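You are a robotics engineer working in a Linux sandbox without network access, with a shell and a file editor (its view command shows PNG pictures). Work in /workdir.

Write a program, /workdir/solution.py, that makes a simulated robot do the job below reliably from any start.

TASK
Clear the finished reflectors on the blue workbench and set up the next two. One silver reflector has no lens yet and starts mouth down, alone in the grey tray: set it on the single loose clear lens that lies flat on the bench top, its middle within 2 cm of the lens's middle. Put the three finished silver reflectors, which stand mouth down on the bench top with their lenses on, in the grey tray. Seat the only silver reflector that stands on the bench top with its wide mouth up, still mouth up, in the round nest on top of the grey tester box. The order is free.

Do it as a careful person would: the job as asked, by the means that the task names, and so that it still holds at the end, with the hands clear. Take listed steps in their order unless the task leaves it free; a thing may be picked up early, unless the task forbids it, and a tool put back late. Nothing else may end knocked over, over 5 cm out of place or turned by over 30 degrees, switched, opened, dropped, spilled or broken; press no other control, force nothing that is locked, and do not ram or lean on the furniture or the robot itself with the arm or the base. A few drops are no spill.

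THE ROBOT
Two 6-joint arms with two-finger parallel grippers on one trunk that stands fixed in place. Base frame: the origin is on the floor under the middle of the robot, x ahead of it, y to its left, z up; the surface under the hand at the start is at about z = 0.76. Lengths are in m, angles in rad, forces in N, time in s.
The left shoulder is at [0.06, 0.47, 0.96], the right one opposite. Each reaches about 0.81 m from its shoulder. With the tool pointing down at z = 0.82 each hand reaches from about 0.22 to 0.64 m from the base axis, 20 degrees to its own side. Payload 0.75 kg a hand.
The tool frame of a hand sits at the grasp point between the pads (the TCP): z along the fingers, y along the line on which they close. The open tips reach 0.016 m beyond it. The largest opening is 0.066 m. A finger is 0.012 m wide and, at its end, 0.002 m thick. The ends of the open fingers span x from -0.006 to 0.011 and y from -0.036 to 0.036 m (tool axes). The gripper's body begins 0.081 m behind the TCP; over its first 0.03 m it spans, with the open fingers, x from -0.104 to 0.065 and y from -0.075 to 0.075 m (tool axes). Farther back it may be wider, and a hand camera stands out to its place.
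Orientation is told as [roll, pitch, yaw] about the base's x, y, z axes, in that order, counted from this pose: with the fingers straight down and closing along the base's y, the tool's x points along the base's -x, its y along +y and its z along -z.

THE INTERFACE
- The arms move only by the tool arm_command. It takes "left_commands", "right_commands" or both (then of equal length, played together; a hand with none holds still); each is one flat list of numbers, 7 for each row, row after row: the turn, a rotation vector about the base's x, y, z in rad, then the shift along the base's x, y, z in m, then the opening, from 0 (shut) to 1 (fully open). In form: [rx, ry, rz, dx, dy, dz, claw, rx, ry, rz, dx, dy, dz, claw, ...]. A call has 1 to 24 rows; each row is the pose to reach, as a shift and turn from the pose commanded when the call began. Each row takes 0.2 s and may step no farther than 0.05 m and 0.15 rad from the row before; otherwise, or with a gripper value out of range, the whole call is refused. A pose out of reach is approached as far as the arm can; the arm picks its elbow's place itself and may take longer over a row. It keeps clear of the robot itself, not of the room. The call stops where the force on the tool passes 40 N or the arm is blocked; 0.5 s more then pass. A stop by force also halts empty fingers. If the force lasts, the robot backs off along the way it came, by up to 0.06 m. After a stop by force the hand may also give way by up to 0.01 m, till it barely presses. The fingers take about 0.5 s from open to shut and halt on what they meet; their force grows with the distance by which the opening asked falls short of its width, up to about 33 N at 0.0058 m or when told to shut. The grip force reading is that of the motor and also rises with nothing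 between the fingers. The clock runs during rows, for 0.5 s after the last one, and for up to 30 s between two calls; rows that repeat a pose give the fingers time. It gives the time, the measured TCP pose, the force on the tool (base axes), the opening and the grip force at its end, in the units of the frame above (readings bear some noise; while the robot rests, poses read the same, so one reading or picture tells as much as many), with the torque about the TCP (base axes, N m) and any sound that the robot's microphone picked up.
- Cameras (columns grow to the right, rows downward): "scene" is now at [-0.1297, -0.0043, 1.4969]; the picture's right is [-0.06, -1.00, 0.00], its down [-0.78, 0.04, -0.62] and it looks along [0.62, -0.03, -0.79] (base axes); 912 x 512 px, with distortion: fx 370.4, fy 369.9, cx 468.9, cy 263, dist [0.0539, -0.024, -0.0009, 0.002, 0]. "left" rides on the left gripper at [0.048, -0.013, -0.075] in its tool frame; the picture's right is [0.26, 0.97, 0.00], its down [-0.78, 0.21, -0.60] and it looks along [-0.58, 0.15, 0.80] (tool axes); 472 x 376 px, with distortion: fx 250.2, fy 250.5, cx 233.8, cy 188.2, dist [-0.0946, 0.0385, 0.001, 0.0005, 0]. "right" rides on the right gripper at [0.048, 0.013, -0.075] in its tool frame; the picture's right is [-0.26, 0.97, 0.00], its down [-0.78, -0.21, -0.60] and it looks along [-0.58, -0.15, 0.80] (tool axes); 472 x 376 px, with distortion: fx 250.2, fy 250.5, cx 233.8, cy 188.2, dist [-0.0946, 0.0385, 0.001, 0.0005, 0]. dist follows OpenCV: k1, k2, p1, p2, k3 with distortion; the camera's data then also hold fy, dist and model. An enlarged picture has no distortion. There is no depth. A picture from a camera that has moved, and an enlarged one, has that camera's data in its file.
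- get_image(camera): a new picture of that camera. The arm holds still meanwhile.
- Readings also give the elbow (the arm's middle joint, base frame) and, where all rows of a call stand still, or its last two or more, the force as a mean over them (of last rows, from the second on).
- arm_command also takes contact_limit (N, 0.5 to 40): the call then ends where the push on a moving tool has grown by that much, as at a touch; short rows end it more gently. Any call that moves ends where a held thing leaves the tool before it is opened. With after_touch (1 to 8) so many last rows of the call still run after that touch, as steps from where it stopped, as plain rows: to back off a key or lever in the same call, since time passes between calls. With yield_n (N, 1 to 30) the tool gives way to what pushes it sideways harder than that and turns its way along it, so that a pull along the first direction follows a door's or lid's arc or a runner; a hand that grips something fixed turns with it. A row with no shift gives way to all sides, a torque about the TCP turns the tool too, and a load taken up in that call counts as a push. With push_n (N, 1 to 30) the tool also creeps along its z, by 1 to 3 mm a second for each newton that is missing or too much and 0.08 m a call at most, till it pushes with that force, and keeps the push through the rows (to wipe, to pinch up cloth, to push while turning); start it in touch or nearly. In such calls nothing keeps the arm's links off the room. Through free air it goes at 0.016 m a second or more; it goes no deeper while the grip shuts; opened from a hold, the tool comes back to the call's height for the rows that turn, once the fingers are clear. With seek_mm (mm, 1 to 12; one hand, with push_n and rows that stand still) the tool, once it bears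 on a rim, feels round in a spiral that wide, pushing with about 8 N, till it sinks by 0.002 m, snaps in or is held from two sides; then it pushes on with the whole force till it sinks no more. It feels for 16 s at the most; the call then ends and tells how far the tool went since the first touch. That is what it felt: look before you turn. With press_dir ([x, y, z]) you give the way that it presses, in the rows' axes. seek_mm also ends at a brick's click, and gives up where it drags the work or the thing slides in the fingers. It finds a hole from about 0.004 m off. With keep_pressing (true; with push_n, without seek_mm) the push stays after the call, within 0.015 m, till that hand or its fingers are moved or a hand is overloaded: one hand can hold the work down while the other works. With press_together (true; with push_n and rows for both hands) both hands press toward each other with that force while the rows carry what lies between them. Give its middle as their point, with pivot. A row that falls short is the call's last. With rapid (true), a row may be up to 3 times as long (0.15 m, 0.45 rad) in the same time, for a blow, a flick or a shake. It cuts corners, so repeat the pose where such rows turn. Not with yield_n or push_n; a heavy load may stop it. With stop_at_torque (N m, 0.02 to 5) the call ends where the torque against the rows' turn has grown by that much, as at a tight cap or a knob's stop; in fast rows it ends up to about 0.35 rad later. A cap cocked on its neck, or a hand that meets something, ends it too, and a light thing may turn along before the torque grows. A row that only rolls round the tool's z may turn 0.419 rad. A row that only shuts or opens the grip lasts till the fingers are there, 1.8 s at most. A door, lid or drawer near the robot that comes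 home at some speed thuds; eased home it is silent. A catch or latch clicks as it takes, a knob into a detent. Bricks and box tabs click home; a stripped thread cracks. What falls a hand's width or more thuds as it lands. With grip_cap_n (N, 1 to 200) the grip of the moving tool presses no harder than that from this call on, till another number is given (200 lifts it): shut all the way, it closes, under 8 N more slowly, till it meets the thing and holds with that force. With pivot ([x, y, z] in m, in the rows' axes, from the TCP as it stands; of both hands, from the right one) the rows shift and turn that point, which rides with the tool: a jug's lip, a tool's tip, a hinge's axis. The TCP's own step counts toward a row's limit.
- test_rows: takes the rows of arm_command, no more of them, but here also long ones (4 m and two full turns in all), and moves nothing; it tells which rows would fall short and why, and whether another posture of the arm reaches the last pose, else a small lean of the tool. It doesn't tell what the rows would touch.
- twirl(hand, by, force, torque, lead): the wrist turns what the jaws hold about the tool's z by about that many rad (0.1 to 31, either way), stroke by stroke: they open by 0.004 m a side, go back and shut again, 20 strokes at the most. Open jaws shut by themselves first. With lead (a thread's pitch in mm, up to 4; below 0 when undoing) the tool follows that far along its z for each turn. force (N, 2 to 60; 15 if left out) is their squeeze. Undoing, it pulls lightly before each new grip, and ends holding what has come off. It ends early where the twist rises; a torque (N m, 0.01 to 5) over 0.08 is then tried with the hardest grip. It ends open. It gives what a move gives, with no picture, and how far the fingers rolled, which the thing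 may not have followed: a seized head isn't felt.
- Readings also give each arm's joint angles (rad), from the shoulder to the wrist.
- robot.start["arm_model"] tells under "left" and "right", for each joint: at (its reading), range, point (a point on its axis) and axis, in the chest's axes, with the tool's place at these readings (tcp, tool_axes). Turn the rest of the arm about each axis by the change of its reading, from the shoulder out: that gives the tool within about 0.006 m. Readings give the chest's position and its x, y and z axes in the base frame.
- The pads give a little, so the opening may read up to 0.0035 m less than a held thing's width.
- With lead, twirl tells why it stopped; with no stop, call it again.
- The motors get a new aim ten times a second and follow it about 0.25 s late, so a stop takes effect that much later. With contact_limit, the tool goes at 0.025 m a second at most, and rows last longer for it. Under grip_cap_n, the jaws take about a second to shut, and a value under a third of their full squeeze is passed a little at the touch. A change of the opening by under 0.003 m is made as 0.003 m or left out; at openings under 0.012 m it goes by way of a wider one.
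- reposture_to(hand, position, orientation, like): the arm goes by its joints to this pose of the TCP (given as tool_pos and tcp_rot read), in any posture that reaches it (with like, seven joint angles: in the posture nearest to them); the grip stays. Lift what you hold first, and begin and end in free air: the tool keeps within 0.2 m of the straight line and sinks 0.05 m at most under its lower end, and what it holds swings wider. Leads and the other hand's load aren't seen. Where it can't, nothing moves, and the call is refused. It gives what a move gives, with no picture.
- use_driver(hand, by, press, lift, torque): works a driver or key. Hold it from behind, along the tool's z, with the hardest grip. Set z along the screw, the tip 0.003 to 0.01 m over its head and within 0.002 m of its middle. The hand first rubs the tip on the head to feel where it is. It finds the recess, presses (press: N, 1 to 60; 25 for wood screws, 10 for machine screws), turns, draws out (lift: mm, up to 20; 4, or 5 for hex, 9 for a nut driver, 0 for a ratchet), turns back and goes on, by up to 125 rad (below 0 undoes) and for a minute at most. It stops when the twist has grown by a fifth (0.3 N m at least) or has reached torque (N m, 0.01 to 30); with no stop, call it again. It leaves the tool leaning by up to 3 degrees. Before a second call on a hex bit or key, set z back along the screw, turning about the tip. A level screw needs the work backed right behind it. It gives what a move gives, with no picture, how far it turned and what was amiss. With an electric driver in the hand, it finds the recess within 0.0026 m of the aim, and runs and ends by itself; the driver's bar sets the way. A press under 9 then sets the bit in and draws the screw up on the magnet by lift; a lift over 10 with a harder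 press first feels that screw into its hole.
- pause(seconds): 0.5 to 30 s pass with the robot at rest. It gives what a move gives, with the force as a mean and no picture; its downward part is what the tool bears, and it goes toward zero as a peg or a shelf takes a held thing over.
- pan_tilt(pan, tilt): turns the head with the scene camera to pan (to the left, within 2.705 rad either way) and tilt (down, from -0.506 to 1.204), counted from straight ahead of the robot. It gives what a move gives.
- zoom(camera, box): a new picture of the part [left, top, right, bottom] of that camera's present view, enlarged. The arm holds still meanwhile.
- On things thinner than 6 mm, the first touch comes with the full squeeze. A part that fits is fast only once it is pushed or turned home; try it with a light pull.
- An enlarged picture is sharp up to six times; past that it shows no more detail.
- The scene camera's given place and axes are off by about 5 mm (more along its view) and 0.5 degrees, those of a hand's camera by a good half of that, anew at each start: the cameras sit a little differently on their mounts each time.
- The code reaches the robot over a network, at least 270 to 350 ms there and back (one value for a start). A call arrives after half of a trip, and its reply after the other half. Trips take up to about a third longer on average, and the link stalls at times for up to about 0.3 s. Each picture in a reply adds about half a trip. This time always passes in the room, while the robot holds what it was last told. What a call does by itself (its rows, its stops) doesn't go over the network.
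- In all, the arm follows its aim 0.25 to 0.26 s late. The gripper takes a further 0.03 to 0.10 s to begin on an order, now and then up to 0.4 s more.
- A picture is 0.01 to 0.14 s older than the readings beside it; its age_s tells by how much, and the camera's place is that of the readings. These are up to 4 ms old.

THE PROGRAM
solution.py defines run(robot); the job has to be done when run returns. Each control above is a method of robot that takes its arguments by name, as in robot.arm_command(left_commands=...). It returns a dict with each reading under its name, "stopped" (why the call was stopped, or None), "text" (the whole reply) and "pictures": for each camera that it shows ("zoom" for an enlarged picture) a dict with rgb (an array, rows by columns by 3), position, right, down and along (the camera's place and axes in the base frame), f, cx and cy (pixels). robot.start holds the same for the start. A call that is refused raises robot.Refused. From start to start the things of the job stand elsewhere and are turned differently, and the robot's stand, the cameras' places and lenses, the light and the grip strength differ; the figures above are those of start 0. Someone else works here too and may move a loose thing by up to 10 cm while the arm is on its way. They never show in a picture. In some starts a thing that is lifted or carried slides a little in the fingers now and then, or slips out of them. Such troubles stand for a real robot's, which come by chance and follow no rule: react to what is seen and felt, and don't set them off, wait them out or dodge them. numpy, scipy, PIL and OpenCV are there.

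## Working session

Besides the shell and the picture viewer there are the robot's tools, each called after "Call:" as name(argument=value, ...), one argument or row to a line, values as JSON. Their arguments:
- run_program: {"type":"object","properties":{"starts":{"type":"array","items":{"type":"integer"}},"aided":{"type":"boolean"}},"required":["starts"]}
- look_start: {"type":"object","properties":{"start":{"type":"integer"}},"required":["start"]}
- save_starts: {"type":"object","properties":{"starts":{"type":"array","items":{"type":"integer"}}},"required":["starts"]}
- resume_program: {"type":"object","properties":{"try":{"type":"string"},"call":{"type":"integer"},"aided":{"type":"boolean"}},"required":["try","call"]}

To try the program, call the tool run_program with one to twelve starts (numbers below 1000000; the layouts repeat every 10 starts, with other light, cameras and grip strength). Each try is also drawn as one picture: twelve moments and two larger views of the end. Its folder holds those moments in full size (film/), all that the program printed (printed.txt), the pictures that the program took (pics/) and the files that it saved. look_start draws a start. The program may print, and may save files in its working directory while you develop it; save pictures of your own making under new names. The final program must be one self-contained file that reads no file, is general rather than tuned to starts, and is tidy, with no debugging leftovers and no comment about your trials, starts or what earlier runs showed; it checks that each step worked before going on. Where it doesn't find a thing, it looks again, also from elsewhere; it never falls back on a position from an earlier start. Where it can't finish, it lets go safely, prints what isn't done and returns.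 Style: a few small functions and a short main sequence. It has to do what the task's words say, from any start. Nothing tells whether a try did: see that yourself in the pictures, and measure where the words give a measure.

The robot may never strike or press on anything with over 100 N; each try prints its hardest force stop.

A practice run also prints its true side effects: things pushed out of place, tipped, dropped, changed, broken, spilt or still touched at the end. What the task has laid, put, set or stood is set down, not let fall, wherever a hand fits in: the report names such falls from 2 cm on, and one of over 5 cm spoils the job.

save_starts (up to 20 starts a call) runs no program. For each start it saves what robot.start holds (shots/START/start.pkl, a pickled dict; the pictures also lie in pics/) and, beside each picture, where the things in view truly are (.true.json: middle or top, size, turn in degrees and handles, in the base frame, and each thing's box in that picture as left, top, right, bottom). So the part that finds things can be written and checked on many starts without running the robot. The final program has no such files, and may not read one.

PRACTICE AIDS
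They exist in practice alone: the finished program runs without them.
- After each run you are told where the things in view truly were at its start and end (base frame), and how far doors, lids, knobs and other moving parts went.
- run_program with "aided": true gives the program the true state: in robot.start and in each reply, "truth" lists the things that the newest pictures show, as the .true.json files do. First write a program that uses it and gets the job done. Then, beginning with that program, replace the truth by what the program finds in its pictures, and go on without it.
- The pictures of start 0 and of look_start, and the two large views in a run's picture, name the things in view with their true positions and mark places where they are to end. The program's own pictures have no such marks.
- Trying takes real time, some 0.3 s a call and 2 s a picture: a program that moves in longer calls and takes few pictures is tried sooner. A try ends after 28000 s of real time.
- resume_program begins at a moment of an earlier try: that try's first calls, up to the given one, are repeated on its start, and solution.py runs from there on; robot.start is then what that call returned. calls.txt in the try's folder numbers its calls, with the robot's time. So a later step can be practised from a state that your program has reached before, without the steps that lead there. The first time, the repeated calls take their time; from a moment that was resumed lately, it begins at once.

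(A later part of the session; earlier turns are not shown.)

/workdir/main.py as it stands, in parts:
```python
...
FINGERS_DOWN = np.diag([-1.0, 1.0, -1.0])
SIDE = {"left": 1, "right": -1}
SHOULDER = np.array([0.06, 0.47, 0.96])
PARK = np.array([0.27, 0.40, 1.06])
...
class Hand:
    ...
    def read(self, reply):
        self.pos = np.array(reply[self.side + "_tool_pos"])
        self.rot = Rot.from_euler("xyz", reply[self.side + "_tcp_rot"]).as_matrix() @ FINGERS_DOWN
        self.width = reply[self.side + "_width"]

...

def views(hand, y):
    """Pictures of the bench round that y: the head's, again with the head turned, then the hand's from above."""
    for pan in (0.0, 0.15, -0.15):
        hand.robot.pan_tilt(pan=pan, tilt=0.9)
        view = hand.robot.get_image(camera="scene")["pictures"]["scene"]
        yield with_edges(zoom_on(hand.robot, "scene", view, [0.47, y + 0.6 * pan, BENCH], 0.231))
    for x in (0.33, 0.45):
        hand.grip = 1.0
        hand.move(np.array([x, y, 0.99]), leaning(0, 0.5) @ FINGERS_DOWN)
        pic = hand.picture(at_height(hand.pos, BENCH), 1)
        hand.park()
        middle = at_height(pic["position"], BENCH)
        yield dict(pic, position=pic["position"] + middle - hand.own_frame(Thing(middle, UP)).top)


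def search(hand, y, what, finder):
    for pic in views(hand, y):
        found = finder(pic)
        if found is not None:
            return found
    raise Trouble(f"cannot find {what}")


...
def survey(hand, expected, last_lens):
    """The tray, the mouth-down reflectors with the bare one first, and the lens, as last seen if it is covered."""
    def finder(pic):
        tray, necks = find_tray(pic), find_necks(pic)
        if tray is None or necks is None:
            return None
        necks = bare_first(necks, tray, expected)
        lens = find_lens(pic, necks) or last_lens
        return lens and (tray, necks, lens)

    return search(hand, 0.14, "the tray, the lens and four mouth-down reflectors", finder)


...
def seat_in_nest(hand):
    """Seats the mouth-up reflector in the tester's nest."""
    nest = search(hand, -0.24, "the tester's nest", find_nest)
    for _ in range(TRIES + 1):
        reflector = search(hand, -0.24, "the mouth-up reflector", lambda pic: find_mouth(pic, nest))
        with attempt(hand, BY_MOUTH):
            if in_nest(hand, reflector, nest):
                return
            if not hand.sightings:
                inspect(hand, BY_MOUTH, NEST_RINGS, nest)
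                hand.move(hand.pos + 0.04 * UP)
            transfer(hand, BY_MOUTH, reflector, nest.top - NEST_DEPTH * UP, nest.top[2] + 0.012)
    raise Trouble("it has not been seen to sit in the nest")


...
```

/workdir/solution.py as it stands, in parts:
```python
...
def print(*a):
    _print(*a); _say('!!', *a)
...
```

```bash
cd /workdir && python3 - <<'EOF'
s=open('/workdir/main.py').read()
def rep(a,b,n=1):
    global s
    assert s.count(a)==n,(a,s.count(a)); s=s.replace(a,b)
rep('''SIDE = {"left": 1, "right": -1}\n''','''SIDE, WORK_AREA_Y = {"left": 1, "right": -1}, {"left": 0.14, "right": -0.24}\n''')
rep('''def views(hand, y):
    """Pictures of the bench round that y: the head's, again with the head turned, then the hand's from above."""
''','''def views(hand):
    """Pictures of that hand's part of the bench: the head's, again with the head turned, then the hand's from above."""
    y = WORK_AREA_Y[hand.side]
''')
rep('''def search(hand, y, what, finder):
    for pic in views(hand, y):''','''def search(hand, what, finder):
    for pic in views(hand):''')
rep('search(hand, 0.14, ','search(hand, ')
rep('search(hand, -0.24, ','search(hand, ',2)
open('/workdir/main.py','w').write(s)
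EOF
awk 'length>120' main.py; python3 -m pyflakes main.py 2>/dev/null; python3 - <<'EOF'
import ast,re
s=open('/workdir/main.py').read(); t=ast.parse(s)
names=[n.name for n in ast.walk(t) if isinstance(n,(ast.FunctionDef,ast.ClassDef))]+[x.id for n in t.body if isinstance(n,ast.Assign) for x in ast.walk(n.targets[0]) if isinstance(x,ast.Name)]
print('unused:',[n for n in names if len(re.findall(r'\b'+n+r'\b',s))<2]); print('io/truth:',re.findall(r'open\(|pickle|truth|imwrite|sleep',s)); print(len(s.split('\n')),'lines')
EOF
cp main.py main_v10.py && cp main.py solution.py && python3 -c "import solution"; sed -n '/^def in_tray/,$p' solution.py
```

```text
unused: ['__init__']
io/truth: []
704 lines
def in_tray(tray, reflector):
    return upright(reflector) and (abs((reflector.top - tray.middle) @ tray.axes)[:2] < TRAY_HALF - 0.025).all()


def on_lens(reflector, lens):
    return upright(reflector) and apart(reflector.top, lens.top) < ON_LENS


def in_nest(hand, reflector, nest):
    """To the head, one that stands on the nest's near edge looks seated too, so the hand's camera must agree."""
    if not upright(reflector) or apart(reflector.top, nest.top) > IN_NEST:
        return False
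    return apart(inspect(hand, BY_MOUTH, MOUTH_RINGS, reflector).top, hand.own_frame(nest).top) < IN_NEST


def tray_spot(hand, tray, others, count):
    """Packs that many more reflectors as near to the arm as they fit; gives the farthest of their spots."""
    grid = np.mgrid[-1:1:19j, -1:1:37j, 0:1].reshape(3, -1).T * np.r_[TRAY_HALF - 0.051, 0]
    spots = at_height(tray.middle, BENCH + TRAY_FLOOR) + grid @ tray.axes.T
    for other in others:
        spots = spots[apart(spots, other.top) > 0.082]
    if not len(spots):
        raise Trouble("the tray has no room")
    while count and len(spots):
        spot = spots[np.argmin(apart(spots, hand.shoulder))]
        spots, count = spots[apart(spots, spot) > 0.084], count - 1
    return spot


def bare_first(necks, tray, expected):
    """The reflectors in the order of their expected places, or at first sight with the one in the tray first."""
    tops = np.array([neck.top for neck in necks])
    if expected is None:
        return [necks[i] for i in np.argsort(apart(tops, tray.middle))]
    return [necks[i] for i in linear_sum_assignment(np.sqrt(apart(np.array(expected)[:, None], tops)))[1]]


def survey(hand, expected, last_lens):
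    """The tray, the mouth-down reflectors with the bare one first, and the lens, as last seen if it is covered."""
    def finder(pic):
        tray, necks = find_tray(pic), find_necks(pic)
        if tray is None or necks is None:
            return None
        necks = bare_first(necks, tray, expected)
        lens = find_lens(pic, necks) or last_lens
        return lens and (tray, necks, lens)

    return search(hand, "the tray, the lens and four mouth-down reflectors", finder)


def clear_bench(hand):
    """Sets the bare reflector on the lens and the finished ones in the tray."""
    expected, lens, tries = None, None, [TRIES] * 4
    while True:
        tray, necks, lens = survey(hand, expected, lens)
        expected = [neck.top for neck in necks]
        waiting = sorted((i for i in (1, 2, 3) if not in_tray(tray, necks[i])),
                         key=lambda i: apart(necks[i].top, tray.middle))
        wrong = ([] if on_lens(necks[0], lens) else [0]) + waiting
        i = next((i for i in wrong if tries[i]), None)
        if i is None:
            break
        tries[i], others = tries[i] - 1, necks[:i] + necks[i + 1:]
        with attempt(hand, BY_NECK):
            goal = tray_spot(hand, tray, others, len(waiting)) if i else lens.top
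            if i == 0 and apart(necks[0].top, lens.top) > 0.08:
                inspect(hand, BY_NECK, LENS_RINGS, lens, 0.02)
                hand.move(hand.pos + 0.04 * UP)
            transfer(hand, BY_NECK, necks[i], goal, BENCH + 0.043, others)
            expected[i] = goal
    if wrong:
        raise Trouble(f"{len(wrong)} of them could not be put in place")


def seat_in_nest(hand):
    """Seats the mouth-up reflector in the tester's nest."""
    nest = search(hand, "the tester's nest", find_nest)
    for _ in range(TRIES + 1):
        reflector = search(hand, "the mouth-up reflector", lambda pic: find_mouth(pic, nest))
        with attempt(hand, BY_MOUTH):
            if in_nest(hand, reflector, nest):
                return
            if not hand.sightings:
                inspect(hand, BY_MOUTH, NEST_RINGS, nest)
                hand.move(hand.pos + 0.04 * UP)
            transfer(hand, BY_MOUTH, reflector, nest.top - NEST_DEPTH * UP, nest.top[2] + 0.012)
    raise Trouble("it has not been seen to sit in the nest")


@contextmanager
def reported(robot, what):
    try:
        yield
    except (Trouble, robot.Refused) as trouble:
        print(f"Not done: {what} ({trouble}).")


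def run(robot):
    left, right = Hand(robot, "left"), Hand(robot, "right")
    for hand in (left, right):
        with reported(robot, f"getting the {hand.side} hand ready"):
            hand.calibrate()
            hand.park()
    with reported(robot, "seating the mouth-up reflector in the nest"):
        seat_in_nest(right)
    with reported(robot, "putting the bare reflector on the lens and the finished ones in the tray"):
        clear_bench(left)
```

Call:
run_program(
  starts=[4120,58231,902,311473,6674,85,140286,2797,738,49959,999990,265541],
  aided=false,
)

```text
start 4120: the program ran to its end; ended at 401 s after 312 calls; force stops 0; side effects: none; picture: runs/019_start4120/film.png
truly, at the start (base frame, m): reflector middle [0.578, 0.067, 0.787], turned -61.0 degrees; unbagged clear lens middle [0.415, 0.052, 0.761], turned -88.0 degrees; finished reflector middle [0.385, 0.165, 0.786], turned -90.0 degrees; grey work tray top [0.62, 0.07, 0.764], turned -88.0 degrees; finished reflector middle [0.45, 0.255, 0.786], turned -50.0 degrees; finished reflector middle [0.345, 0.265, 0.786], turned -10.0 degrees; reflector middle [0.407, -0.267, 0.783], turned -96.0 degrees; tester nest top [0.59, -0.305, 0.805], turned -90.0 degrees; front flap of the packing carton middle [0.397, 0.449, 0.899], turned to 35.0 degrees (shut -90.0, open 120.0); right flap of the packing carton middle [0.565, 0.36, 0.905], turned to 30.0 degrees (shut -90.0, open 120.0); clear lens middle [0.385, 0.165, 0.761], turned -90.0 degrees; clear lens middle [0.345, 0.265, 0.761], turned -10.0 degrees; clear lens middle [0.45, 0.255, 0.761], turned -50.0 degrees; bagged clear lens middle [0.391, -0.095, 0.774], turned -5.0 degrees; bagged clear lens middle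 [0.388, -0.096, 0.772], turned -22.0 degrees; bagged clear lens middle [0.386, -0.093, 0.769], turned -39.0 degrees
truly, at the end (base frame, m): reflector middle [0.414, 0.047, 0.786], turned -30.0 degrees; unbagged clear lens middle [0.415, 0.052, 0.761], turned -88.0 degrees; finished reflector middle [0.579, 0.061, 0.79], turned -156.0 degrees; grey work tray top [0.62, 0.07, 0.764], turned -88.0 degrees; finished reflector middle [0.658, 0.153, 0.79], turned -106.0 degrees; finished reflector middle [0.573, 0.149, 0.79], turned -82.0 degrees; reflector middle [0.591, -0.305, 0.828], turned -92.0 degrees; tester nest top [0.59, -0.305, 0.805], turned -90.0 degrees; front flap of the packing carton middle [0.397, 0.449, 0.899], turned to 35.0 degrees (shut -90.0, open 120.0); rubber stamp middle [0.335, -0.495, 0.799], turned -90.0 degrees; felt polishing stick middle [0.29, 0.437, 0.77], turned -88.0 degrees; ink pad middle [0.405, -0.395, 0.768], turned -90.0 degrees; count button middle [0.408, -0.562, 0.799], slid to -0.0 (shut 0.0, open 0.003); right flap of the packing carton middle [0.565, 0.36, 0.905], turned to 30.0 degrees (shut -90.0, open 120.0); sponge middle [0.325, 0.57, 0.771]; left flap of the packing carton middle [0.535, 0.576, 0.907], turned to 25.0 degrees (shut -90.0, open 120.0)
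truly, parts that move: front flap of the packing carton turns from -90 (shut) to 120 (open) degrees: 35 at the start, 35 to 35 on the way, 35 at the end; right flap of the packing carton turns from -90 (shut) to 120 (open) degrees: 30 at the start, 30 to 30 on the way, 30 at the end; count button slides from 0 (shut) to 3 (open) mm: -0 at the start, -0 to -0 on the way, -0 at the end; power switch turns from -12 (shut) to 12 (open) degrees: -12 at the start, -12 to -12 on the way, -12 at the end; test button slides from 0 (shut) to 3 (open) mm: -0 at the start, -0 to -0 on the way, -0 at the end; sensor arm turns from 0 (shut) to 120 (open) degrees: 120 at the start, 120 to 120 on the way, 120 at the end; left flap of the packing carton turns from -90 (shut) to 120 (open) degrees: 25 at the start, 25 to 25 on the way, 25 at the end; back flap of the packing carton turns from -90 (shut) to 120 (open) degrees: 20 at the start, 20 to 20 on the way, 20 at the end

start 58231: the program ran to its end; ended at 389 s after 308 calls; force stops 0; side effects: none; picture: runs/019_start58231/film.png
truly, at the start (base frame, m): reflector middle [0.578, 0.067, 0.787], turned -61.0 degrees; unbagged clear lens middle [0.465, 0.085, 0.761], turned -90.0 degrees; finished reflector middle [0.385, 0.165, 0.786], turned -90.0 degrees; grey work tray top [0.62, 0.07, 0.764], turned -88.0 degrees; finished reflector middle [0.45, 0.255, 0.786], turned -50.0 degrees; finished reflector middle [0.345, 0.265, 0.786], turned -10.0 degrees; reflector middle [0.424, -0.249, 0.783], turned -76.0 degrees; tester nest top [0.59, -0.305, 0.805], turned -90.0 degrees; bagged clear lens middle [0.391, -0.095, 0.774], turned -5.0 degrees; bagged clear lens middle [0.388, -0.096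, 0.772], turned -22.0 degrees; bagged clear lens middle [0.386, -0.093, 0.769], turned -39.0 degrees; bagged clear lens middle [0.383, -0.095, 0.767], turned -56.0 degrees; lens bag middle [0.404, -0.084, 0.77]; bagged clear lens middle [0.381, -0.092, 0.764], turned -73.0 degrees; bagged clear lens middle [0.379, -0.093, 0.762], turned -90.0 degrees; clear lens middle [0.385, 0.165, 0.761], turned -90.0 degrees
truly, at the end (base frame, m): reflector middle [0.468, 0.078, 0.786], turned -38.0 degrees; unbagged clear lens middle [0.465, 0.085, 0.761], turned -90.0 degrees; finished reflector middle [0.576, 0.062, 0.79], turned -155.0 degrees; grey work tray top [0.62, 0.07, 0.764], turned -88.0 degrees; finished reflector middle [0.665, 0.152, 0.79], turned -114.0 degrees; finished reflector middle [0.57, 0.154, 0.79], turned -82.0 degrees; reflector middle [0.59, -0.307, 0.828], turned -66.0 degrees; tester nest top [0.59, -0.305, 0.805], turned -90.0 degrees; front flap of the packing carton middle [0.397, 0.448, 0.899], turned to 35.0 degrees (shut -90.0, open 120.0); rubber stamp middle [0.335, -0.495, 0.799], turned -90.0 degrees; felt polishing stick middle [0.29, 0.437, 0.77], turned -88.0 degrees; ink pad middle [0.405, -0.395, 0.768], turned -90.0 degrees; right flap of the packing carton middle [0.566, 0.36, 0.905], turned to 30.0 degrees (shut -90.0, open 120.0); count button middle [0.408, -0.562, 0.799], slid to -0.0 (shut 0.0, open 0.003); sponge middle [0.325, 0.57, 0.771]; left flap of the packing carton middle [0.535, 0.576, 0.907], turned to 25.0 degrees (shut -90.0, open 120.0)
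truly, parts that move: front flap of the packing carton turns from -90 (shut) to 120 (open) degrees: 35 at the start, 35 to 35 on the way, 35 at the end; right flap of the packing carton turns from -90 (shut) to 120 (open) degrees: 30 at the start, 30 to 30 on the way, 30 at the end; count button slides from 0 (shut) to 3 (open) mm: -0 at the start, -0 to -0 on the way, -0 at the end; power switch turns from -12 (shut) to 12 (open) degrees: -12 at the start, -12 to -12 on the way, -12 at the end; test button slides from 0 (shut) to 3 (open) mm: -0 at the start, -0 to -0 on the way, -0 at the end; sensor arm turns from 0 (shut) to 120 (open) degrees: 120 at the start, 120 to 120 on the way, 120 at the end; left flap of the packing carton turns from -90 (shut) to 120 (open) degrees: 25 at the start, 25 to 25 on the way, 25 at the end; back flap of the packing carton turns from -90 (shut) to 120 (open) degrees: 20 at the start, 20 to 20 on the way, 20 at the end

start 902: the program ran to its end; ended at 401 s after 319 calls; force stops 0; side effects: none; picture: runs/019_start902/film.png
truly, at the start (base frame, m): reflector middle [0.578, 0.067, 0.787], turned -61.0 degrees; unbagged clear lens middle [0.338, 0.066, 0.761], turned 70.0 degrees; finished reflector middle [0.385, 0.165, 0.786], turned -90.0 degrees; grey work tray top [0.62, 0.07, 0.764], turned -88.0 degrees; finished reflector middle [0.45, 0.255, 0.786], turned -50.0 degrees; finished reflector middle [0.345, 0.265, 0.786], turned -10.0 degrees; reflector middle [0.454, -0.277, 0.783], turned 164.0 degrees; tester nest top [0.59, -0.305, 0.805], turned -90.0 degrees; clear lens middle [0.385, 0.165, 0.761], turned -90.0 degrees; clear lens middle [0.345, 0.265, 0.761], turned -10.0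 degrees; clear lens middle [0.45, 0.255, 0.761], turned -50.0 degrees; right flap of the packing carton middle [0.565, 0.36, 0.905], turned to 30.0 degrees (shut -90.0, open 120.0); front flap of the packing carton middle [0.397, 0.449, 0.899], turned to 35.0 degrees (shut -90.0, open 120.0); bagged clear lens middle [0.391, -0.095, 0.774], turned -5.0 degrees; bagged clear lens middle [0.388, -0.096, 0.772], turned -22.0 degrees; bagged clear lens middle [0.386, -0.093, 0.769], turned -39.0 degrees
truly, at the end (base frame, m): reflector middle [0.336, 0.063, 0.786], turned -7.0 degrees; unbagged clear lens middle [0.338, 0.066, 0.761], turned 70.0 degrees; finished reflector middle [0.569, 0.067, 0.79], turned -154.0 degrees; grey work tray top [0.617, 0.071, 0.764], turned -88.0 degrees; finished reflector middle [0.652, 0.158, 0.79], turned -107.0 degrees; finished reflector middle [0.568, 0.153, 0.79], turned -83.0 degrees; reflector middle [0.591, -0.306, 0.828], turned 165.0 degrees; tester nest top [0.59, -0.305, 0.805], turned -90.0 degrees; front flap of the packing carton middle [0.397, 0.449, 0.899], turned to 35.0 degrees (shut -90.0, open 120.0); rubber stamp middle [0.335, -0.495, 0.799], turned -90.0 degrees; felt polishing stick middle [0.29, 0.437, 0.77], turned -88.0 degrees; ink pad middle [0.405, -0.395, 0.768], turned -90.0 degrees; count button middle [0.408, -0.562, 0.799], slid to -0.0 (shut 0.0, open 0.003); right flap of the packing carton middle [0.565, 0.36, 0.905], turned to 30.0 degrees (shut -90.0, open 120.0); sponge middle [0.325, 0.57, 0.771]; left flap of the packing carton middle [0.535, 0.576, 0.907], turned to 25.0 degrees (shut -90.0, open 120.0)
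truly, parts that move: right flap of the packing carton turns from -90 (shut) to 120 (open) degrees: 30 at the start, 30 to 30 on the way, 30 at the end; front flap of the packing carton turns from -90 (shut) to 120 (open) degrees: 35 at the start, 35 to 35 on the way, 35 at the end; count button slides from 0 (shut) to 3 (open) mm: -0 at the start, -0 to -0 on the way, -0 at the end; power switch turns from -12 (shut) to 12 (open) degrees: -12 at the start, -12 to -12 on the way, -12 at the end; test button slides from 0 (shut) to 3 (open) mm: -0 at the start, -0 to -0 on the way, -0 at the end; sensor arm turns from 0 (shut) to 120 (open) degrees: 120 at the start, 120 to 120 on the way, 120 at the end; left flap of the packing carton turns from -90 (shut) to 120 (open) degrees: 25 at the start, 25 to 25 on the way, 25 at the end; back flap of the packing carton turns from -90 (shut) to 120 (open) degrees: 20 at the start, 20 to 20 on the way, 20 at the end

start 311473: the program ran to its end; ended at 389 s after 310 calls; force stops 0; side effects: none; picture: runs/019_start311473/film.png
truly, at the start (base frame, m): reflector middle [0.578, 0.067, 0.787], turned -61.0 degrees; unbagged clear lens middle [0.429, 0.064, 0.761], turned 90.0 degrees; finished reflector middle [0.385, 0.165, 0.786], turned -90.0 degrees; grey work tray top [0.62, 0.07, 0.764], turned -88.0 degrees; finished reflector middle [0.45, 0.255, 0.786], turned -50.0 degrees; finished reflector middle [0.345, 0.265, 0.786], turned -10.0 degrees; reflector middle [0.417, -0.235, 0.783], turned 160.0 degrees; tester nest top [0.59, -0.305, 0.805], turned -90.0 degrees; bagged clear lens middle [0.391, -0.095, 0.774], turned -5.0 degrees; bagged clear lens middle [0.388, -0.096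, 0.772], turned -22.0 degrees; bagged clear lens middle [0.386, -0.093, 0.769], turned -39.0 degrees; bagged clear lens middle [0.383, -0.095, 0.767], turned -56.0 degrees; bagged clear lens middle [0.381, -0.092, 0.764], turned -73.0 degrees; bagged clear lens middle [0.379, -0.093, 0.762], turned -90.0 degrees; lens bag middle [0.404, -0.084, 0.77]; clear lens middle [0.385, 0.165, 0.761], turned -90.0 degrees
truly, at the end (base frame, m): reflector middle [0.427, 0.067, 0.786], turned -30.0 degrees; unbagged clear lens middle [0.429, 0.064, 0.761], turned 90.0 degrees; finished reflector middle [0.571, 0.068, 0.79], turned -152.0 degrees; grey work tray top [0.619, 0.07, 0.764], turned -88.0 degrees; finished reflector middle [0.655, 0.162, 0.79], turned -106.0 degrees; finished reflector middle [0.571, 0.153, 0.79], turned -85.0 degrees; reflector middle [0.59, -0.307, 0.828], turned 169.0 degrees; tester nest top [0.59, -0.305, 0.805], turned -90.0 degrees; front flap of the packing carton middle [0.397, 0.448, 0.899], turned to 35.0 degrees (shut -90.0, open 120.0); rubber stamp middle [0.335, -0.495, 0.799], turned -90.0 degrees; felt polishing stick middle [0.29, 0.437, 0.77], turned -88.0 degrees; ink pad middle [0.405, -0.395, 0.768], turned -90.0 degrees; count button middle [0.408, -0.562, 0.799], slid to -0.0 (shut 0.0, open 0.003); right flap of the packing carton middle [0.566, 0.36, 0.905], turned to 30.0 degrees (shut -90.0, open 120.0); sponge middle [0.325, 0.57, 0.771]; reset button middle [0.408, -0.598, 0.799], slid to -0.0 (shut 0.0, open 0.003)
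truly, parts that move: front flap of the packing carton turns from -90 (shut) to 120 (open) degrees: 35 at the start, 35 to 35 on the way, 35 at the end; right flap of the packing carton turns from -90 (shut) to 120 (open) degrees: 30 at the start, 30 to 30 on the way, 30 at the end; count button slides from 0 (shut) to 3 (open) mm: -0 at the start, -0 to -0 on the way, -0 at the end; power switch turns from -12 (shut) to 12 (open) degrees: -12 at the start, -12 to -12 on the way, -12 at the end; test button slides from 0 (shut) to 3 (open) mm: -0 at the start, -0 to -0 on the way, -0 at the end; sensor arm turns from 0 (shut) to 120 (open) degrees: 120 at the start, 120 to 120 on the way, 120 at the end; reset button slides from 0 (shut) to 3 (open) mm: -0 at the start, -0 to -0 on the way, -0 at the end; back flap of the packing carton turns from -90 (shut) to 120 (open) degrees: 20 at the start, 20 to 20 on the way, 20 at the end

start 6674: the program ran to its end; ended at 408 s after 314 calls; force stops 0; side effects: none; picture: runs/019_start6674/film.png
truly, at the start (base frame, m): reflector middle [0.578, 0.067, 0.787], turned -61.0 degrees; unbagged clear lens middle [0.44, 0.063, 0.761], turned 67.0 degrees; finished reflector middle [0.385, 0.165, 0.786], turned -90.0 degrees; grey work tray top [0.62, 0.07, 0.764], turned -88.0 degrees; finished reflector middle [0.45, 0.255, 0.786], turned -50.0 degrees; finished reflector middle [0.345, 0.265, 0.786], turned -10.0 degrees; reflector middle [0.363, -0.249, 0.783], turned 51.0 degrees; tester nest top [0.59, -0.305, 0.805], turned -90.0 degrees; bagged clear lens middle [0.391, -0.095, 0.774], turned -5.0 degrees; bagged clear lens middle [0.388, -0.096, 0.772], turned -22.0 degrees; bagged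 clear lens middle [0.386, -0.093, 0.769], turned -39.0 degrees; bagged clear lens middle [0.383, -0.095, 0.767], turned -56.0 degrees; bagged clear lens middle [0.381, -0.092, 0.764], turned -73.0 degrees; bagged clear lens middle [0.379, -0.093, 0.762], turned -90.0 degrees; lens bag middle [0.404, -0.084, 0.77]; clear lens middle [0.385, 0.165, 0.761], turned -90.0 degrees
truly, at the end (base frame, m): reflector middle [0.446, 0.062, 0.786], turned -28.0 degrees; unbagged clear lens middle [0.44, 0.063, 0.761], turned 68.0 degrees; finished reflector middle [0.575, 0.071, 0.79], turned -154.0 degrees; grey work tray top [0.619, 0.07, 0.764], turned -88.0 degrees; finished reflector middle [0.656, 0.16, 0.79], turned -108.0 degrees; finished reflector middle [0.573, 0.157, 0.79], turned -79.0 degrees; reflector middle [0.592, -0.305, 0.828], turned 52.0 degrees; tester nest top [0.59, -0.305, 0.805], turned -90.0 degrees; front flap of the packing carton middle [0.397, 0.449, 0.899], turned to 35.0 degrees (shut -90.0, open 120.0); rubber stamp middle [0.335, -0.495, 0.799], turned -90.0 degrees; felt polishing stick middle [0.29, 0.437, 0.77], turned -88.0 degrees; ink pad middle [0.405, -0.395, 0.768], turned -90.0 degrees; count button middle [0.408, -0.562, 0.799], slid to -0.0 (shut 0.0, open 0.003); right flap of the packing carton middle [0.565, 0.36, 0.905], turned to 30.0 degrees (shut -90.0, open 120.0); sponge middle [0.325, 0.57, 0.771]; reset button middle [0.408, -0.598, 0.799], slid to -0.0 (shut 0.0, open 0.003)
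truly, parts that move: front flap of the packing carton turns from -90 (shut) to 120 (open) degrees: 35 at the start, 35 to 35 on the way, 35 at the end; right flap of the packing carton turns from -90 (shut) to 120 (open) degrees: 30 at the start, 30 to 30 on the way, 30 at the end; count button slides from 0 (shut) to 3 (open) mm: -0 at the start, -0 to -0 on the way, -0 at the end; power switch turns from -12 (shut) to 12 (open) degrees: -12 at the start, -12 to -12 on the way, -12 at the end; test button slides from 0 (shut) to 3 (open) mm: -0 at the start, -0 to -0 on the way, -0 at the end; sensor arm turns from 0 (shut) to 120 (open) degrees: 120 at the start, 120 to 120 on the way, 120 at the end; reset button slides from 0 (shut) to 3 (open) mm: -0 at the start, -0 to -0 on the way, -0 at the end; back flap of the packing carton turns from -90 (shut) to 120 (open) degrees: 20 at the start, 20 to 20 on the way, 20 at the end

start 85: the program ran to its end; ended at 414 s after 314 calls; force stops 0; side effects: none; picture: runs/019_start85/film.png
truly, at the start (base frame, m): reflector middle [0.578, 0.067, 0.787], turned -61.0 degrees; unbagged clear lens middle [0.465, 0.085, 0.761], turned -90.0 degrees; finished reflector middle [0.385, 0.165, 0.786], turned -90.0 degrees; grey work tray top [0.62, 0.07, 0.764], turned -88.0 degrees; finished reflector middle [0.45, 0.255, 0.786], turned -50.0 degrees; finished reflector middle [0.345, 0.265, 0.786], turned -10.0 degrees; reflector middle [0.383, -0.274, 0.783], turned 81.0 degrees; tester nest top [0.59, -0.305, 0.805], turned -90.0 degrees; right flap of the packing carton middle [0.566, 0.36, 0.905], turned to 30.0 degrees (shut -90.0, open 120.0); front flap of the packing carton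 middle [0.397, 0.448, 0.899], turned to 35.0 degrees (shut -90.0, open 120.0); clear lens middle [0.45, 0.255, 0.761], turned -50.0 degrees; clear lens middle [0.345, 0.265, 0.761], turned -10.0 degrees; clear lens middle [0.385, 0.165, 0.761], turned -90.0 degrees; bagged clear lens middle [0.391, -0.095, 0.774], turned -5.0 degrees; bagged clear lens middle [0.388, -0.096, 0.772], turned -22.0 degrees; bagged clear lens middle [0.386, -0.093, 0.769], turned -39.0 degrees
truly, at the end (base frame, m): reflector middle [0.466, 0.084, 0.786], turned -26.0 degrees; unbagged clear lens middle [0.465, 0.085, 0.761], turned -90.0 degrees; finished reflector middle [0.57, 0.068, 0.79], turned -150.0 degrees; grey work tray top [0.618, 0.071, 0.764], turned -88.0 degrees; finished reflector middle [0.654, 0.157, 0.79], turned -109.0 degrees; finished reflector middle [0.57, 0.154, 0.79], turned -79.0 degrees; reflector middle [0.591, -0.305, 0.828], turned 88.0 degrees; tester nest top [0.59, -0.305, 0.805], turned -90.0 degrees; front flap of the packing carton middle [0.397, 0.448, 0.899], turned to 35.0 degrees (shut -90.0, open 120.0); rubber stamp middle [0.335, -0.495, 0.799], turned -90.0 degrees; felt polishing stick middle [0.29, 0.437, 0.77], turned -88.0 degrees; ink pad middle [0.405, -0.395, 0.768], turned -90.0 degrees; count button middle [0.408, -0.562, 0.799], slid to -0.0 (shut 0.0, open 0.003); right flap of the packing carton middle [0.566, 0.36, 0.905], turned to 30.0 degrees (shut -90.0, open 120.0); sponge middle [0.325, 0.57, 0.771]; reset button middle [0.408, -0.598, 0.799], slid to -0.0 (shut 0.0, open 0.003)
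truly, parts that move: right flap of the packing carton turns from -90 (shut) to 120 (open) degrees: 30 at the start, 30 to 30 on the way, 30 at the end; front flap of the packing carton turns from -90 (shut) to 120 (open) degrees: 35 at the start, 35 to 35 on the way, 35 at the end; count button slides from 0 (shut) to 3 (open) mm: -0 at the start, -0 to -0 on the way, -0 at the end; power switch turns from -12 (shut) to 12 (open) degrees: -12 at the start, -12 to -12 on the way, -12 at the end; test button slides from 0 (shut) to 3 (open) mm: -0 at the start, -0 to -0 on the way, -0 at the end; sensor arm turns from 0 (shut) to 120 (open) degrees: 120 at the start, 120 to 120 on the way, 120 at the end; back flap of the packing carton turns from -90 (shut) to 120 (open) degrees: 20 at the start, 20 to 20 on the way, 20 at the end; reset button slides from 0 (shut) to 3 (open) mm: -0 at the start, -0 to -0 on the way, -0 at the end

start 140286: the program ran to its end; ended at 413 s after 324 calls; force stops 0; side effects: none; picture: runs/019_start140286/film.png
truly, at the start (base frame, m): reflector middle [0.578, 0.067, 0.787], turned -61.0 degrees; unbagged clear lens middle [0.446, 0.057, 0.761], turned 155.0 degrees; finished reflector middle [0.385, 0.165, 0.786], turned -90.0 degrees; grey work tray top [0.62, 0.07, 0.764], turned -88.0 degrees; finished reflector middle [0.45, 0.255, 0.786], turned -50.0 degrees; finished reflector middle [0.345, 0.265, 0.786], turned -10.0 degrees; reflector middle [0.45, -0.221, 0.783], turned -99.0 degrees; tester nest top [0.59, -0.305, 0.805], turned -90.0 degrees; bagged clear lens middle [0.391, -0.095, 0.774], turned -5.0 degrees; bagged clear lens middle [0.388, -0.096, 0.772], turned -22.0 degrees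; bagged clear lens middle [0.386, -0.093, 0.769], turned -39.0 degrees; bagged clear lens middle [0.383, -0.095, 0.767], turned -56.0 degrees; bagged clear lens middle [0.381, -0.092, 0.764], turned -73.0 degrees; lens bag middle [0.404, -0.084, 0.77]; bagged clear lens middle [0.379, -0.093, 0.762], turned -90.0 degrees; clear lens middle [0.385, 0.165, 0.761], turned -90.0 degrees
truly, at the end (base frame, m): reflector middle [0.446, 0.056, 0.786], turned -46.0 degrees; unbagged clear lens middle [0.446, 0.056, 0.761], turned 155.0 degrees; finished reflector middle [0.572, 0.069, 0.79], turned -149.0 degrees; grey work tray top [0.617, 0.071, 0.764], turned -88.0 degrees; finished reflector middle [0.653, 0.162, 0.79], turned -105.0 degrees; finished reflector middle [0.565, 0.158, 0.79], turned -74.0 degrees; reflector middle [0.588, -0.305, 0.828], turned -97.0 degrees; tester nest top [0.59, -0.305, 0.805], turned -90.0 degrees; front flap of the packing carton middle [0.397, 0.449, 0.899], turned to 35.0 degrees (shut -90.0, open 120.0); rubber stamp middle [0.335, -0.495, 0.799], turned -90.0 degrees; felt polishing stick middle [0.29, 0.437, 0.77], turned -88.0 degrees; ink pad middle [0.405, -0.395, 0.768], turned -90.0 degrees; count button middle [0.408, -0.562, 0.799], slid to -0.0 (shut 0.0, open 0.003); right flap of the packing carton middle [0.565, 0.36, 0.905], turned to 30.0 degrees (shut -90.0, open 120.0); sponge middle [0.325, 0.57, 0.771]; reset button middle [0.408, -0.598, 0.799], slid to -0.0 (shut 0.0, open 0.003)
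truly, parts that move: front flap of the packing carton turns from -90 (shut) to 120 (open) degrees: 35 at the start, 35 to 35 on the way, 35 at the end; right flap of the packing carton turns from -90 (shut) to 120 (open) degrees: 30 at the start, 30 to 30 on the way, 30 at the end; count button slides from 0 (shut) to 3 (open) mm: -0 at the start, -0 to -0 on the way, -0 at the end; power switch turns from -12 (shut) to 12 (open) degrees: -12 at the start, -12 to -12 on the way, -12 at the end; test button slides from 0 (shut) to 3 (open) mm: -0 at the start, -0 to -0 on the way, -0 at the end; sensor arm turns from 0 (shut) to 120 (open) degrees: 120 at the start, 120 to 120 on the way, 120 at the end; reset button slides from 0 (shut) to 3 (open) mm: -0 at the start, -0 to -0 on the way, -0 at the end; back flap of the packing carton turns from -90 (shut) to 120 (open) degrees: 20 at the start, 20 to 20 on the way, 20 at the end

start 2797: the program ran to its end; ended at 396 s after 319 calls; force stops 0; side effects: none; picture: runs/019_start2797/film.png
truly, at the start (base frame, m): reflector middle [0.578, 0.067, 0.787], turned -61.0 degrees; unbagged clear lens middle [0.465, 0.085, 0.761], turned -90.0 degrees; finished reflector middle [0.385, 0.165, 0.786], turned -90.0 degrees; grey work tray top [0.62, 0.07, 0.764], turned -88.0 degrees; finished reflector middle [0.45, 0.255, 0.786], turned -50.0 degrees; finished reflector middle [0.345, 0.265, 0.786], turned -10.0 degrees; reflector middle [0.453, -0.267, 0.783], turned -130.0 degrees; tester nest top [0.59, -0.305, 0.805], turned -90.0 degrees; bagged clear lens middle [0.391, -0.095, 0.774], turned -5.0 degrees; bagged clear lens middle [0.388, -0.096, 0.772], turned -22.0 degrees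; bagged clear lens middle [0.386, -0.093, 0.769], turned -39.0 degrees; bagged clear lens middle [0.383, -0.095, 0.767], turned -56.0 degrees; bagged clear lens middle [0.381, -0.092, 0.764], turned -73.0 degrees; bagged clear lens middle [0.379, -0.093, 0.762], turned -90.0 degrees; lens bag middle [0.404, -0.084, 0.77]; clear lens middle [0.385, 0.165, 0.761], turned -90.0 degrees
truly, at the end (base frame, m): reflector middle [0.469, 0.086, 0.786], turned -32.0 degrees; unbagged clear lens middle [0.464, 0.085, 0.761], turned -90.0 degrees; finished reflector middle [0.573, 0.069, 0.79], turned -157.0 degrees; grey work tray top [0.619, 0.07, 0.764], turned -88.0 degrees; finished reflector middle [0.657, 0.162, 0.79], turned -104.0 degrees; finished reflector middle [0.571, 0.159, 0.79], turned -77.0 degrees; reflector middle [0.591, -0.305, 0.828], turned -118.0 degrees; tester nest top [0.59, -0.305, 0.805], turned -90.0 degrees; front flap of the packing carton middle [0.397, 0.448, 0.899], turned to 35.0 degrees (shut -90.0, open 120.0); rubber stamp middle [0.335, -0.495, 0.799], turned -90.0 degrees; felt polishing stick middle [0.29, 0.437, 0.77], turned -88.0 degrees; ink pad middle [0.405, -0.395, 0.768], turned -90.0 degrees; count button middle [0.408, -0.562, 0.799], slid to -0.0 (shut 0.0, open 0.003); right flap of the packing carton middle [0.566, 0.36, 0.905], turned to 30.0 degrees (shut -90.0, open 120.0); reset button middle [0.408, -0.598, 0.799], slid to -0.0 (shut 0.0, open 0.003); sponge middle [0.325, 0.57, 0.771]
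truly, parts that move: front flap of the packing carton turns from -90 (shut) to 120 (open) degrees: 35 at the start, 35 to 35 on the way, 35 at the end; count button slides from 0 (shut) to 3 (open) mm: -0 at the start, -0 to -0 on the way, -0 at the end; right flap of the packing carton turns from -90 (shut) to 120 (open) degrees: 30 at the start, 30 to 30 on the way, 30 at the end; power switch turns from -12 (shut) to 12 (open) degrees: -12 at the start, -12 to -12 on the way, -12 at the end; test button slides from 0 (shut) to 3 (open) mm: -0 at the start, -0 to -0 on the way, -0 at the end; sensor arm turns from 0 (shut) to 120 (open) degrees: 120 at the start, 120 to 120 on the way, 120 at the end; reset button slides from 0 (shut) to 3 (open) mm: -0 at the start, -0 to -0 on the way, -0 at the end; back flap of the packing carton turns from -90 (shut) to 120 (open) degrees: 20 at the start, 20 to 20 on the way, 20 at the end

start 738: the program ran to its end; ended at 401 s after 306 calls; force stops 0; side effects: none; picture: runs/019_start738/film.png
truly, at the start (base frame, m): reflector middle [0.578, 0.067, 0.787], turned -61.0 degrees; unbagged clear lens middle [0.456, 0.065, 0.761], turned -3.0 degrees; finished reflector middle [0.385, 0.165, 0.786], turned -90.0 degrees; grey work tray top [0.62, 0.07, 0.764], turned -88.0 degrees; finished reflector middle [0.45, 0.255, 0.786], turned -50.0 degrees; finished reflector middle [0.345, 0.265, 0.786], turned -10.0 degrees; reflector middle [0.47, -0.222, 0.783], turned 78.0 degrees; tester nest top [0.59, -0.305, 0.805], turned -90.0 degrees; clear lens middle [0.385, 0.165, 0.761], turned -90.0 degrees; clear lens middle [0.345, 0.265, 0.761], turned -10.0 degrees; bagged clear lens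 middle [0.391, -0.095, 0.774], turned -5.0 degrees; bagged clear lens middle [0.388, -0.096, 0.772], turned -22.0 degrees; bagged clear lens middle [0.386, -0.093, 0.769], turned -39.0 degrees; bagged clear lens middle [0.383, -0.095, 0.767], turned -56.0 degrees; bagged clear lens middle [0.381, -0.092, 0.764], turned -73.0 degrees; bagged clear lens middle [0.379, -0.093, 0.762], turned -90.0 degrees
truly, at the end (base frame, m): reflector middle [0.457, 0.061, 0.786], turned -46.0 degrees; unbagged clear lens middle [0.455, 0.065, 0.761], turned -2.0 degrees; finished reflector middle [0.574, 0.063, 0.79], turned -155.0 degrees; grey work tray top [0.619, 0.07, 0.764], turned -88.0 degrees; finished reflector middle [0.654, 0.154, 0.79], turned -112.0 degrees; finished reflector middle [0.565, 0.155, 0.79], turned -81.0 degrees; reflector middle [0.588, -0.305, 0.828], turned 76.0 degrees; tester nest top [0.59, -0.305, 0.805], turned -90.0 degrees; front flap of the packing carton middle [0.397, 0.448, 0.899], turned to 35.0 degrees (shut -90.0, open 120.0); rubber stamp middle [0.335, -0.495, 0.799], turned -90.0 degrees; felt polishing stick middle [0.29, 0.437, 0.77], turned -88.0 degrees; ink pad middle [0.405, -0.395, 0.768], turned -90.0 degrees; count button middle [0.408, -0.562, 0.799], slid to -0.0 (shut 0.0, open 0.003); right flap of the packing carton middle [0.566, 0.36, 0.905], turned to 30.0 degrees (shut -90.0, open 120.0); reset button middle [0.408, -0.598, 0.799], slid to -0.0 (shut 0.0, open 0.003); sponge middle [0.325, 0.57, 0.771]
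truly, parts that move: front flap of the packing carton turns from -90 (shut) to 120 (open) degrees: 35 at the start, 35 to 35 on the way, 35 at the end; right flap of the packing carton turns from -90 (shut) to 120 (open) degrees: 30 at the start, 30 to 30 on the way, 30 at the end; count button slides from 0 (shut) to 3 (open) mm: -0 at the start, -0 to -0 on the way, -0 at the end; power switch turns from -12 (shut) to 12 (open) degrees: -12 at the start, -12 to -12 on the way, -12 at the end; test button slides from 0 (shut) to 3 (open) mm: -0 at the start, -0 to -0 on the way, -0 at the end; sensor arm turns from 0 (shut) to 120 (open) degrees: 120 at the start, 120 to 120 on the way, 120 at the end; back flap of the packing carton turns from -90 (shut) to 120 (open) degrees: 20 at the start, 20 to 20 on the way, 20 at the end; reset button slides from 0 (shut) to 3 (open) mm: -0 at the start, -0 to -0 on the way, -0 at the end

start 49959: the program ran to its end; ended at 414 s after 317 calls; force stops 0; side effects: none; picture: runs/019_start49959/film.png
truly, at the start (base frame, m): reflector middle [0.578, 0.067, 0.787], turned -61.0 degrees; unbagged clear lens middle [0.387, 0.062, 0.761], turned 37.0 degrees; finished reflector middle [0.385, 0.165, 0.786], turned -90.0 degrees; grey work tray top [0.62, 0.07, 0.764], turned -88.0 degrees; finished reflector middle [0.45, 0.255, 0.786], turned -50.0 degrees; finished reflector middle [0.345, 0.265, 0.786], turned -10.0 degrees; reflector middle [0.321, -0.268, 0.783], turned -32.0 degrees; tester nest top [0.59, -0.305, 0.805], turned -90.0 degrees; bagged clear lens middle [0.391, -0.095, 0.774], turned -5.0 degrees; bagged clear lens middle [0.388, -0.096, 0.772], turned -22.0 degrees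; bagged clear lens middle [0.386, -0.093, 0.769], turned -39.0 degrees; bagged clear lens middle [0.383, -0.095, 0.767], turned -56.0 degrees; bagged clear lens middle [0.381, -0.092, 0.764], turned -73.0 degrees; bagged clear lens middle [0.379, -0.093, 0.762], turned -90.0 degrees; lens bag middle [0.404, -0.084, 0.77]; clear lens middle [0.385, 0.165, 0.761], turned -90.0 degrees
truly, at the end (base frame, m): reflector middle [0.394, 0.06, 0.786], turned -18.0 degrees; unbagged clear lens middle [0.387, 0.062, 0.761], turned 37.0 degrees; finished reflector middle [0.578, 0.07, 0.79], turned -152.0 degrees; grey work tray top [0.62, 0.07, 0.764], turned -88.0 degrees; finished reflector middle [0.657, 0.16, 0.79], turned -110.0 degrees; finished reflector middle [0.573, 0.158, 0.79], turned -77.0 degrees; reflector middle [0.589, -0.304, 0.828], turned -16.0 degrees; tester nest top [0.59, -0.305, 0.805], turned -90.0 degrees; front flap of the packing carton middle [0.397, 0.449, 0.899], turned to 35.0 degrees (shut -90.0, open 120.0); rubber stamp middle [0.335, -0.495, 0.799], turned -90.0 degrees; felt polishing stick middle [0.29, 0.437, 0.77], turned -88.0 degrees; ink pad middle [0.405, -0.395, 0.768], turned -90.0 degrees; count button middle [0.408, -0.562, 0.799], slid to -0.0 (shut 0.0, open 0.003); right flap of the packing carton middle [0.565, 0.36, 0.905], turned to 30.0 degrees (shut -90.0, open 120.0); reset button middle [0.408, -0.598, 0.799], slid to -0.0 (shut 0.0, open 0.003); sponge middle [0.325, 0.57, 0.771]
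truly, parts that move: front flap of the packing carton turns from -90 (shut) to 120 (open) degrees: 35 at the start, 35 to 35 on the way, 35 at the end; count button slides from 0 (shut) to 3 (open) mm: -0 at the start, -0 to -0 on the way, -0 at the end; right flap of the packing carton turns from -90 (shut) to 120 (open) degrees: 30 at the start, 30 to 30 on the way, 30 at the end; power switch turns from -12 (shut) to 12 (open) degrees: -12 at the start, -12 to -12 on the way, -12 at the end; test button slides from 0 (shut) to 3 (open) mm: -0 at the start, -0 to -0 on the way, -0 at the end; sensor arm turns from 0 (shut) to 120 (open) degrees: 120 at the start, 120 to 120 on the way, 120 at the end; reset button slides from 0 (shut) to 3 (open) mm: -0 at the start, -0 to -0 on the way, -0 at the end; back flap of the packing carton turns from -90 (shut) to 120 (open) degrees: 20 at the start, 20 to 20 on the way, 20 at the end

start 999990: the program ran to its end; ended at 404 s after 320 calls; force stops 0; side effects: none; picture: runs/019_start999990/film.png
truly, at the start (base frame, m): reflector middle [0.578, 0.067, 0.787], turned -61.0 degrees; unbagged clear lens middle [0.415, 0.052, 0.761], turned -88.0 degrees; finished reflector middle [0.385, 0.165, 0.786], turned -90.0 degrees; grey work tray top [0.62, 0.07, 0.764], turned -88.0 degrees; finished reflector middle [0.45, 0.255, 0.786], turned -50.0 degrees; finished reflector middle [0.345, 0.265, 0.786], turned -10.0 degrees; reflector middle [0.407, -0.267, 0.783], turned -97.0 degrees; tester nest top [0.59, -0.305, 0.805], turned -90.0 degrees; bagged clear lens middle [0.391, -0.095, 0.774], turned -5.0 degrees; bagged clear lens middle [0.388, -0.096, 0.772], turned -22.0 degrees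; bagged clear lens middle [0.386, -0.093, 0.769], turned -39.0 degrees; bagged clear lens middle [0.383, -0.095, 0.767], turned -56.0 degrees; bagged clear lens middle [0.381, -0.092, 0.764], turned -73.0 degrees; lens bag middle [0.404, -0.084, 0.77]; bagged clear lens middle [0.379, -0.093, 0.762], turned -90.0 degrees; clear lens middle [0.385, 0.165, 0.761], turned -90.0 degrees
truly, at the end (base frame, m): reflector middle [0.416, 0.046, 0.786], turned -29.0 degrees; unbagged clear lens middle [0.415, 0.052, 0.761], turned -88.0 degrees; finished reflector middle [0.574, 0.066, 0.79], turned -153.0 degrees; grey work tray top [0.619, 0.071, 0.764], turned -88.0 degrees; finished reflector middle [0.657, 0.154, 0.79], turned -102.0 degrees; finished reflector middle [0.573, 0.151, 0.79], turned -79.0 degrees; reflector middle [0.591, -0.306, 0.828], turned -96.0 degrees; tester nest top [0.59, -0.305, 0.805], turned -90.0 degrees; front flap of the packing carton middle [0.397, 0.448, 0.899], turned to 35.0 degrees (shut -90.0, open 120.0); rubber stamp middle [0.335, -0.495, 0.799], turned -90.0 degrees; felt polishing stick middle [0.29, 0.437, 0.77], turned -88.0 degrees; ink pad middle [0.405, -0.395, 0.768], turned -90.0 degrees; count button middle [0.408, -0.562, 0.799], slid to -0.0 (shut 0.0, open 0.003); right flap of the packing carton middle [0.566, 0.36, 0.905], turned to 30.0 degrees (shut -90.0, open 120.0); sponge middle [0.325, 0.57, 0.771]; reset button middle [0.408, -0.598, 0.799], slid to -0.0 (shut 0.0, open 0.003)
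truly, parts that move: front flap of the packing carton turns from -90 (shut) to 120 (open) degrees: 35 at the start, 35 to 35 on the way, 35 at the end; right flap of the packing carton turns from -90 (shut) to 120 (open) degrees: 30 at the start, 30 to 30 on the way, 30 at the end; count button slides from 0 (shut) to 3 (open) mm: -0 at the start, -0 to -0 on the way, -0 at the end; power switch turns from -12 (shut) to 12 (open) degrees: -12 at the start, -12 to -12 on the way, -12 at the end; test button slides from 0 (shut) to 3 (open) mm: -0 at the start, -0 to -0 on the way, -0 at the end; sensor arm turns from 0 (shut) to 120 (open) degrees: 120 at the start, 120 to 120 on the way, 120 at the end; left flap of the packing carton turns from -90 (shut) to 120 (open) degrees: 25 at the start, 25 to 25 on the way, 25 at the end; back flap of the packing carton turns from -90 (shut) to 120 (open) degrees: 20 at the start, 20 to 20 on the way, 20 at the end

start 265541: the program ran to its end; ended at 392 s after 314 calls; force stops 0; side effects: none; picture: runs/019_start265541/film.png
truly, at the start (base frame, m): reflector middle [0.578, 0.067, 0.787], turned -61.0 degrees; unbagged clear lens middle [0.465, 0.085, 0.761], turned -90.0 degrees; finished reflector middle [0.385, 0.165, 0.786], turned -90.0 degrees; grey work tray top [0.62, 0.07, 0.764], turned -88.0 degrees; finished reflector middle [0.45, 0.255, 0.786], turned -50.0 degrees; finished reflector middle [0.345, 0.265, 0.786], turned -10.0 degrees; reflector middle [0.424, -0.249, 0.783], turned -76.0 degrees; tester nest top [0.59, -0.305, 0.805], turned -90.0 degrees; bagged clear lens middle [0.391, -0.095, 0.774], turned -5.0 degrees; bagged clear lens middle [0.388, -0.096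, 0.772], turned -22.0 degrees; bagged clear lens middle [0.386, -0.093, 0.769], turned -39.0 degrees; lens bag middle [0.404, -0.084, 0.77]; bagged clear lens middle [0.383, -0.095, 0.767], turned -56.0 degrees; bagged clear lens middle [0.381, -0.092, 0.764], turned -73.0 degrees; bagged clear lens middle [0.379, -0.093, 0.762], turned -90.0 degrees; frosted lens middle [0.59, -0.148, 0.765], turned -90.0 degrees
truly, at the end (base frame, m): reflector middle [0.465, 0.082, 0.786], turned -32.0 degrees; unbagged clear lens middle [0.465, 0.085, 0.761], turned -90.0 degrees; finished reflector middle [0.576, 0.069, 0.79], turned -154.0 degrees; grey work tray top [0.62, 0.07, 0.764], turned -88.0 degrees; finished reflector middle [0.662, 0.155, 0.79], turned -112.0 degrees; finished reflector middle [0.575, 0.156, 0.79], turned -80.0 degrees; reflector middle [0.591, -0.304, 0.828], turned -64.0 degrees; tester nest top [0.59, -0.305, 0.805], turned -90.0 degrees; front flap of the packing carton middle [0.397, 0.448, 0.899], turned to 35.0 degrees (shut -90.0, open 120.0); rubber stamp middle [0.335, -0.495, 0.799], turned -90.0 degrees; felt polishing stick middle [0.29, 0.437, 0.77], turned -88.0 degrees; ink pad middle [0.405, -0.395, 0.768], turned -90.0 degrees; count button middle [0.408, -0.562, 0.799], slid to -0.0 (shut 0.0, open 0.003); right flap of the packing carton middle [0.566, 0.36, 0.905], turned to 30.0 degrees (shut -90.0, open 120.0); sponge middle [0.325, 0.57, 0.771]; left flap of the packing carton middle [0.535, 0.576, 0.907], turned to 25.0 degrees (shut -90.0, open 120.0)
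truly, parts that move: front flap of the packing carton turns from -90 (shut) to 120 (open) degrees: 35 at the start, 35 to 35 on the way, 35 at the end; right flap of the packing carton turns from -90 (shut) to 120 (open) degrees: 30 at the start, 30 to 30 on the way, 30 at the end; count button slides from 0 (shut) to 3 (open) mm: -0 at the start, -0 to -0 on the way, -0 at the end; power switch turns from -12 (shut) to 12 (open) degrees: -12 at the start, -12 to -12 on the way, -12 at the end; test button slides from 0 (shut) to 3 (open) mm: -0 at the start, -0 to -0 on the way, -0 at the end; sensor arm turns from 0 (shut) to 120 (open) degrees: 120 at the start, 120 to 120 on the way, 120 at the end; left flap of the packing carton turns from -90 (shut) to 120 (open) degrees: 25 at the start, 25 to 25 on the way, 25 at the end; back flap of the packing carton turns from -90 (shut) to 120 (open) degrees: 20 at the start, 20 to 20 on the way, 20 at the end
```

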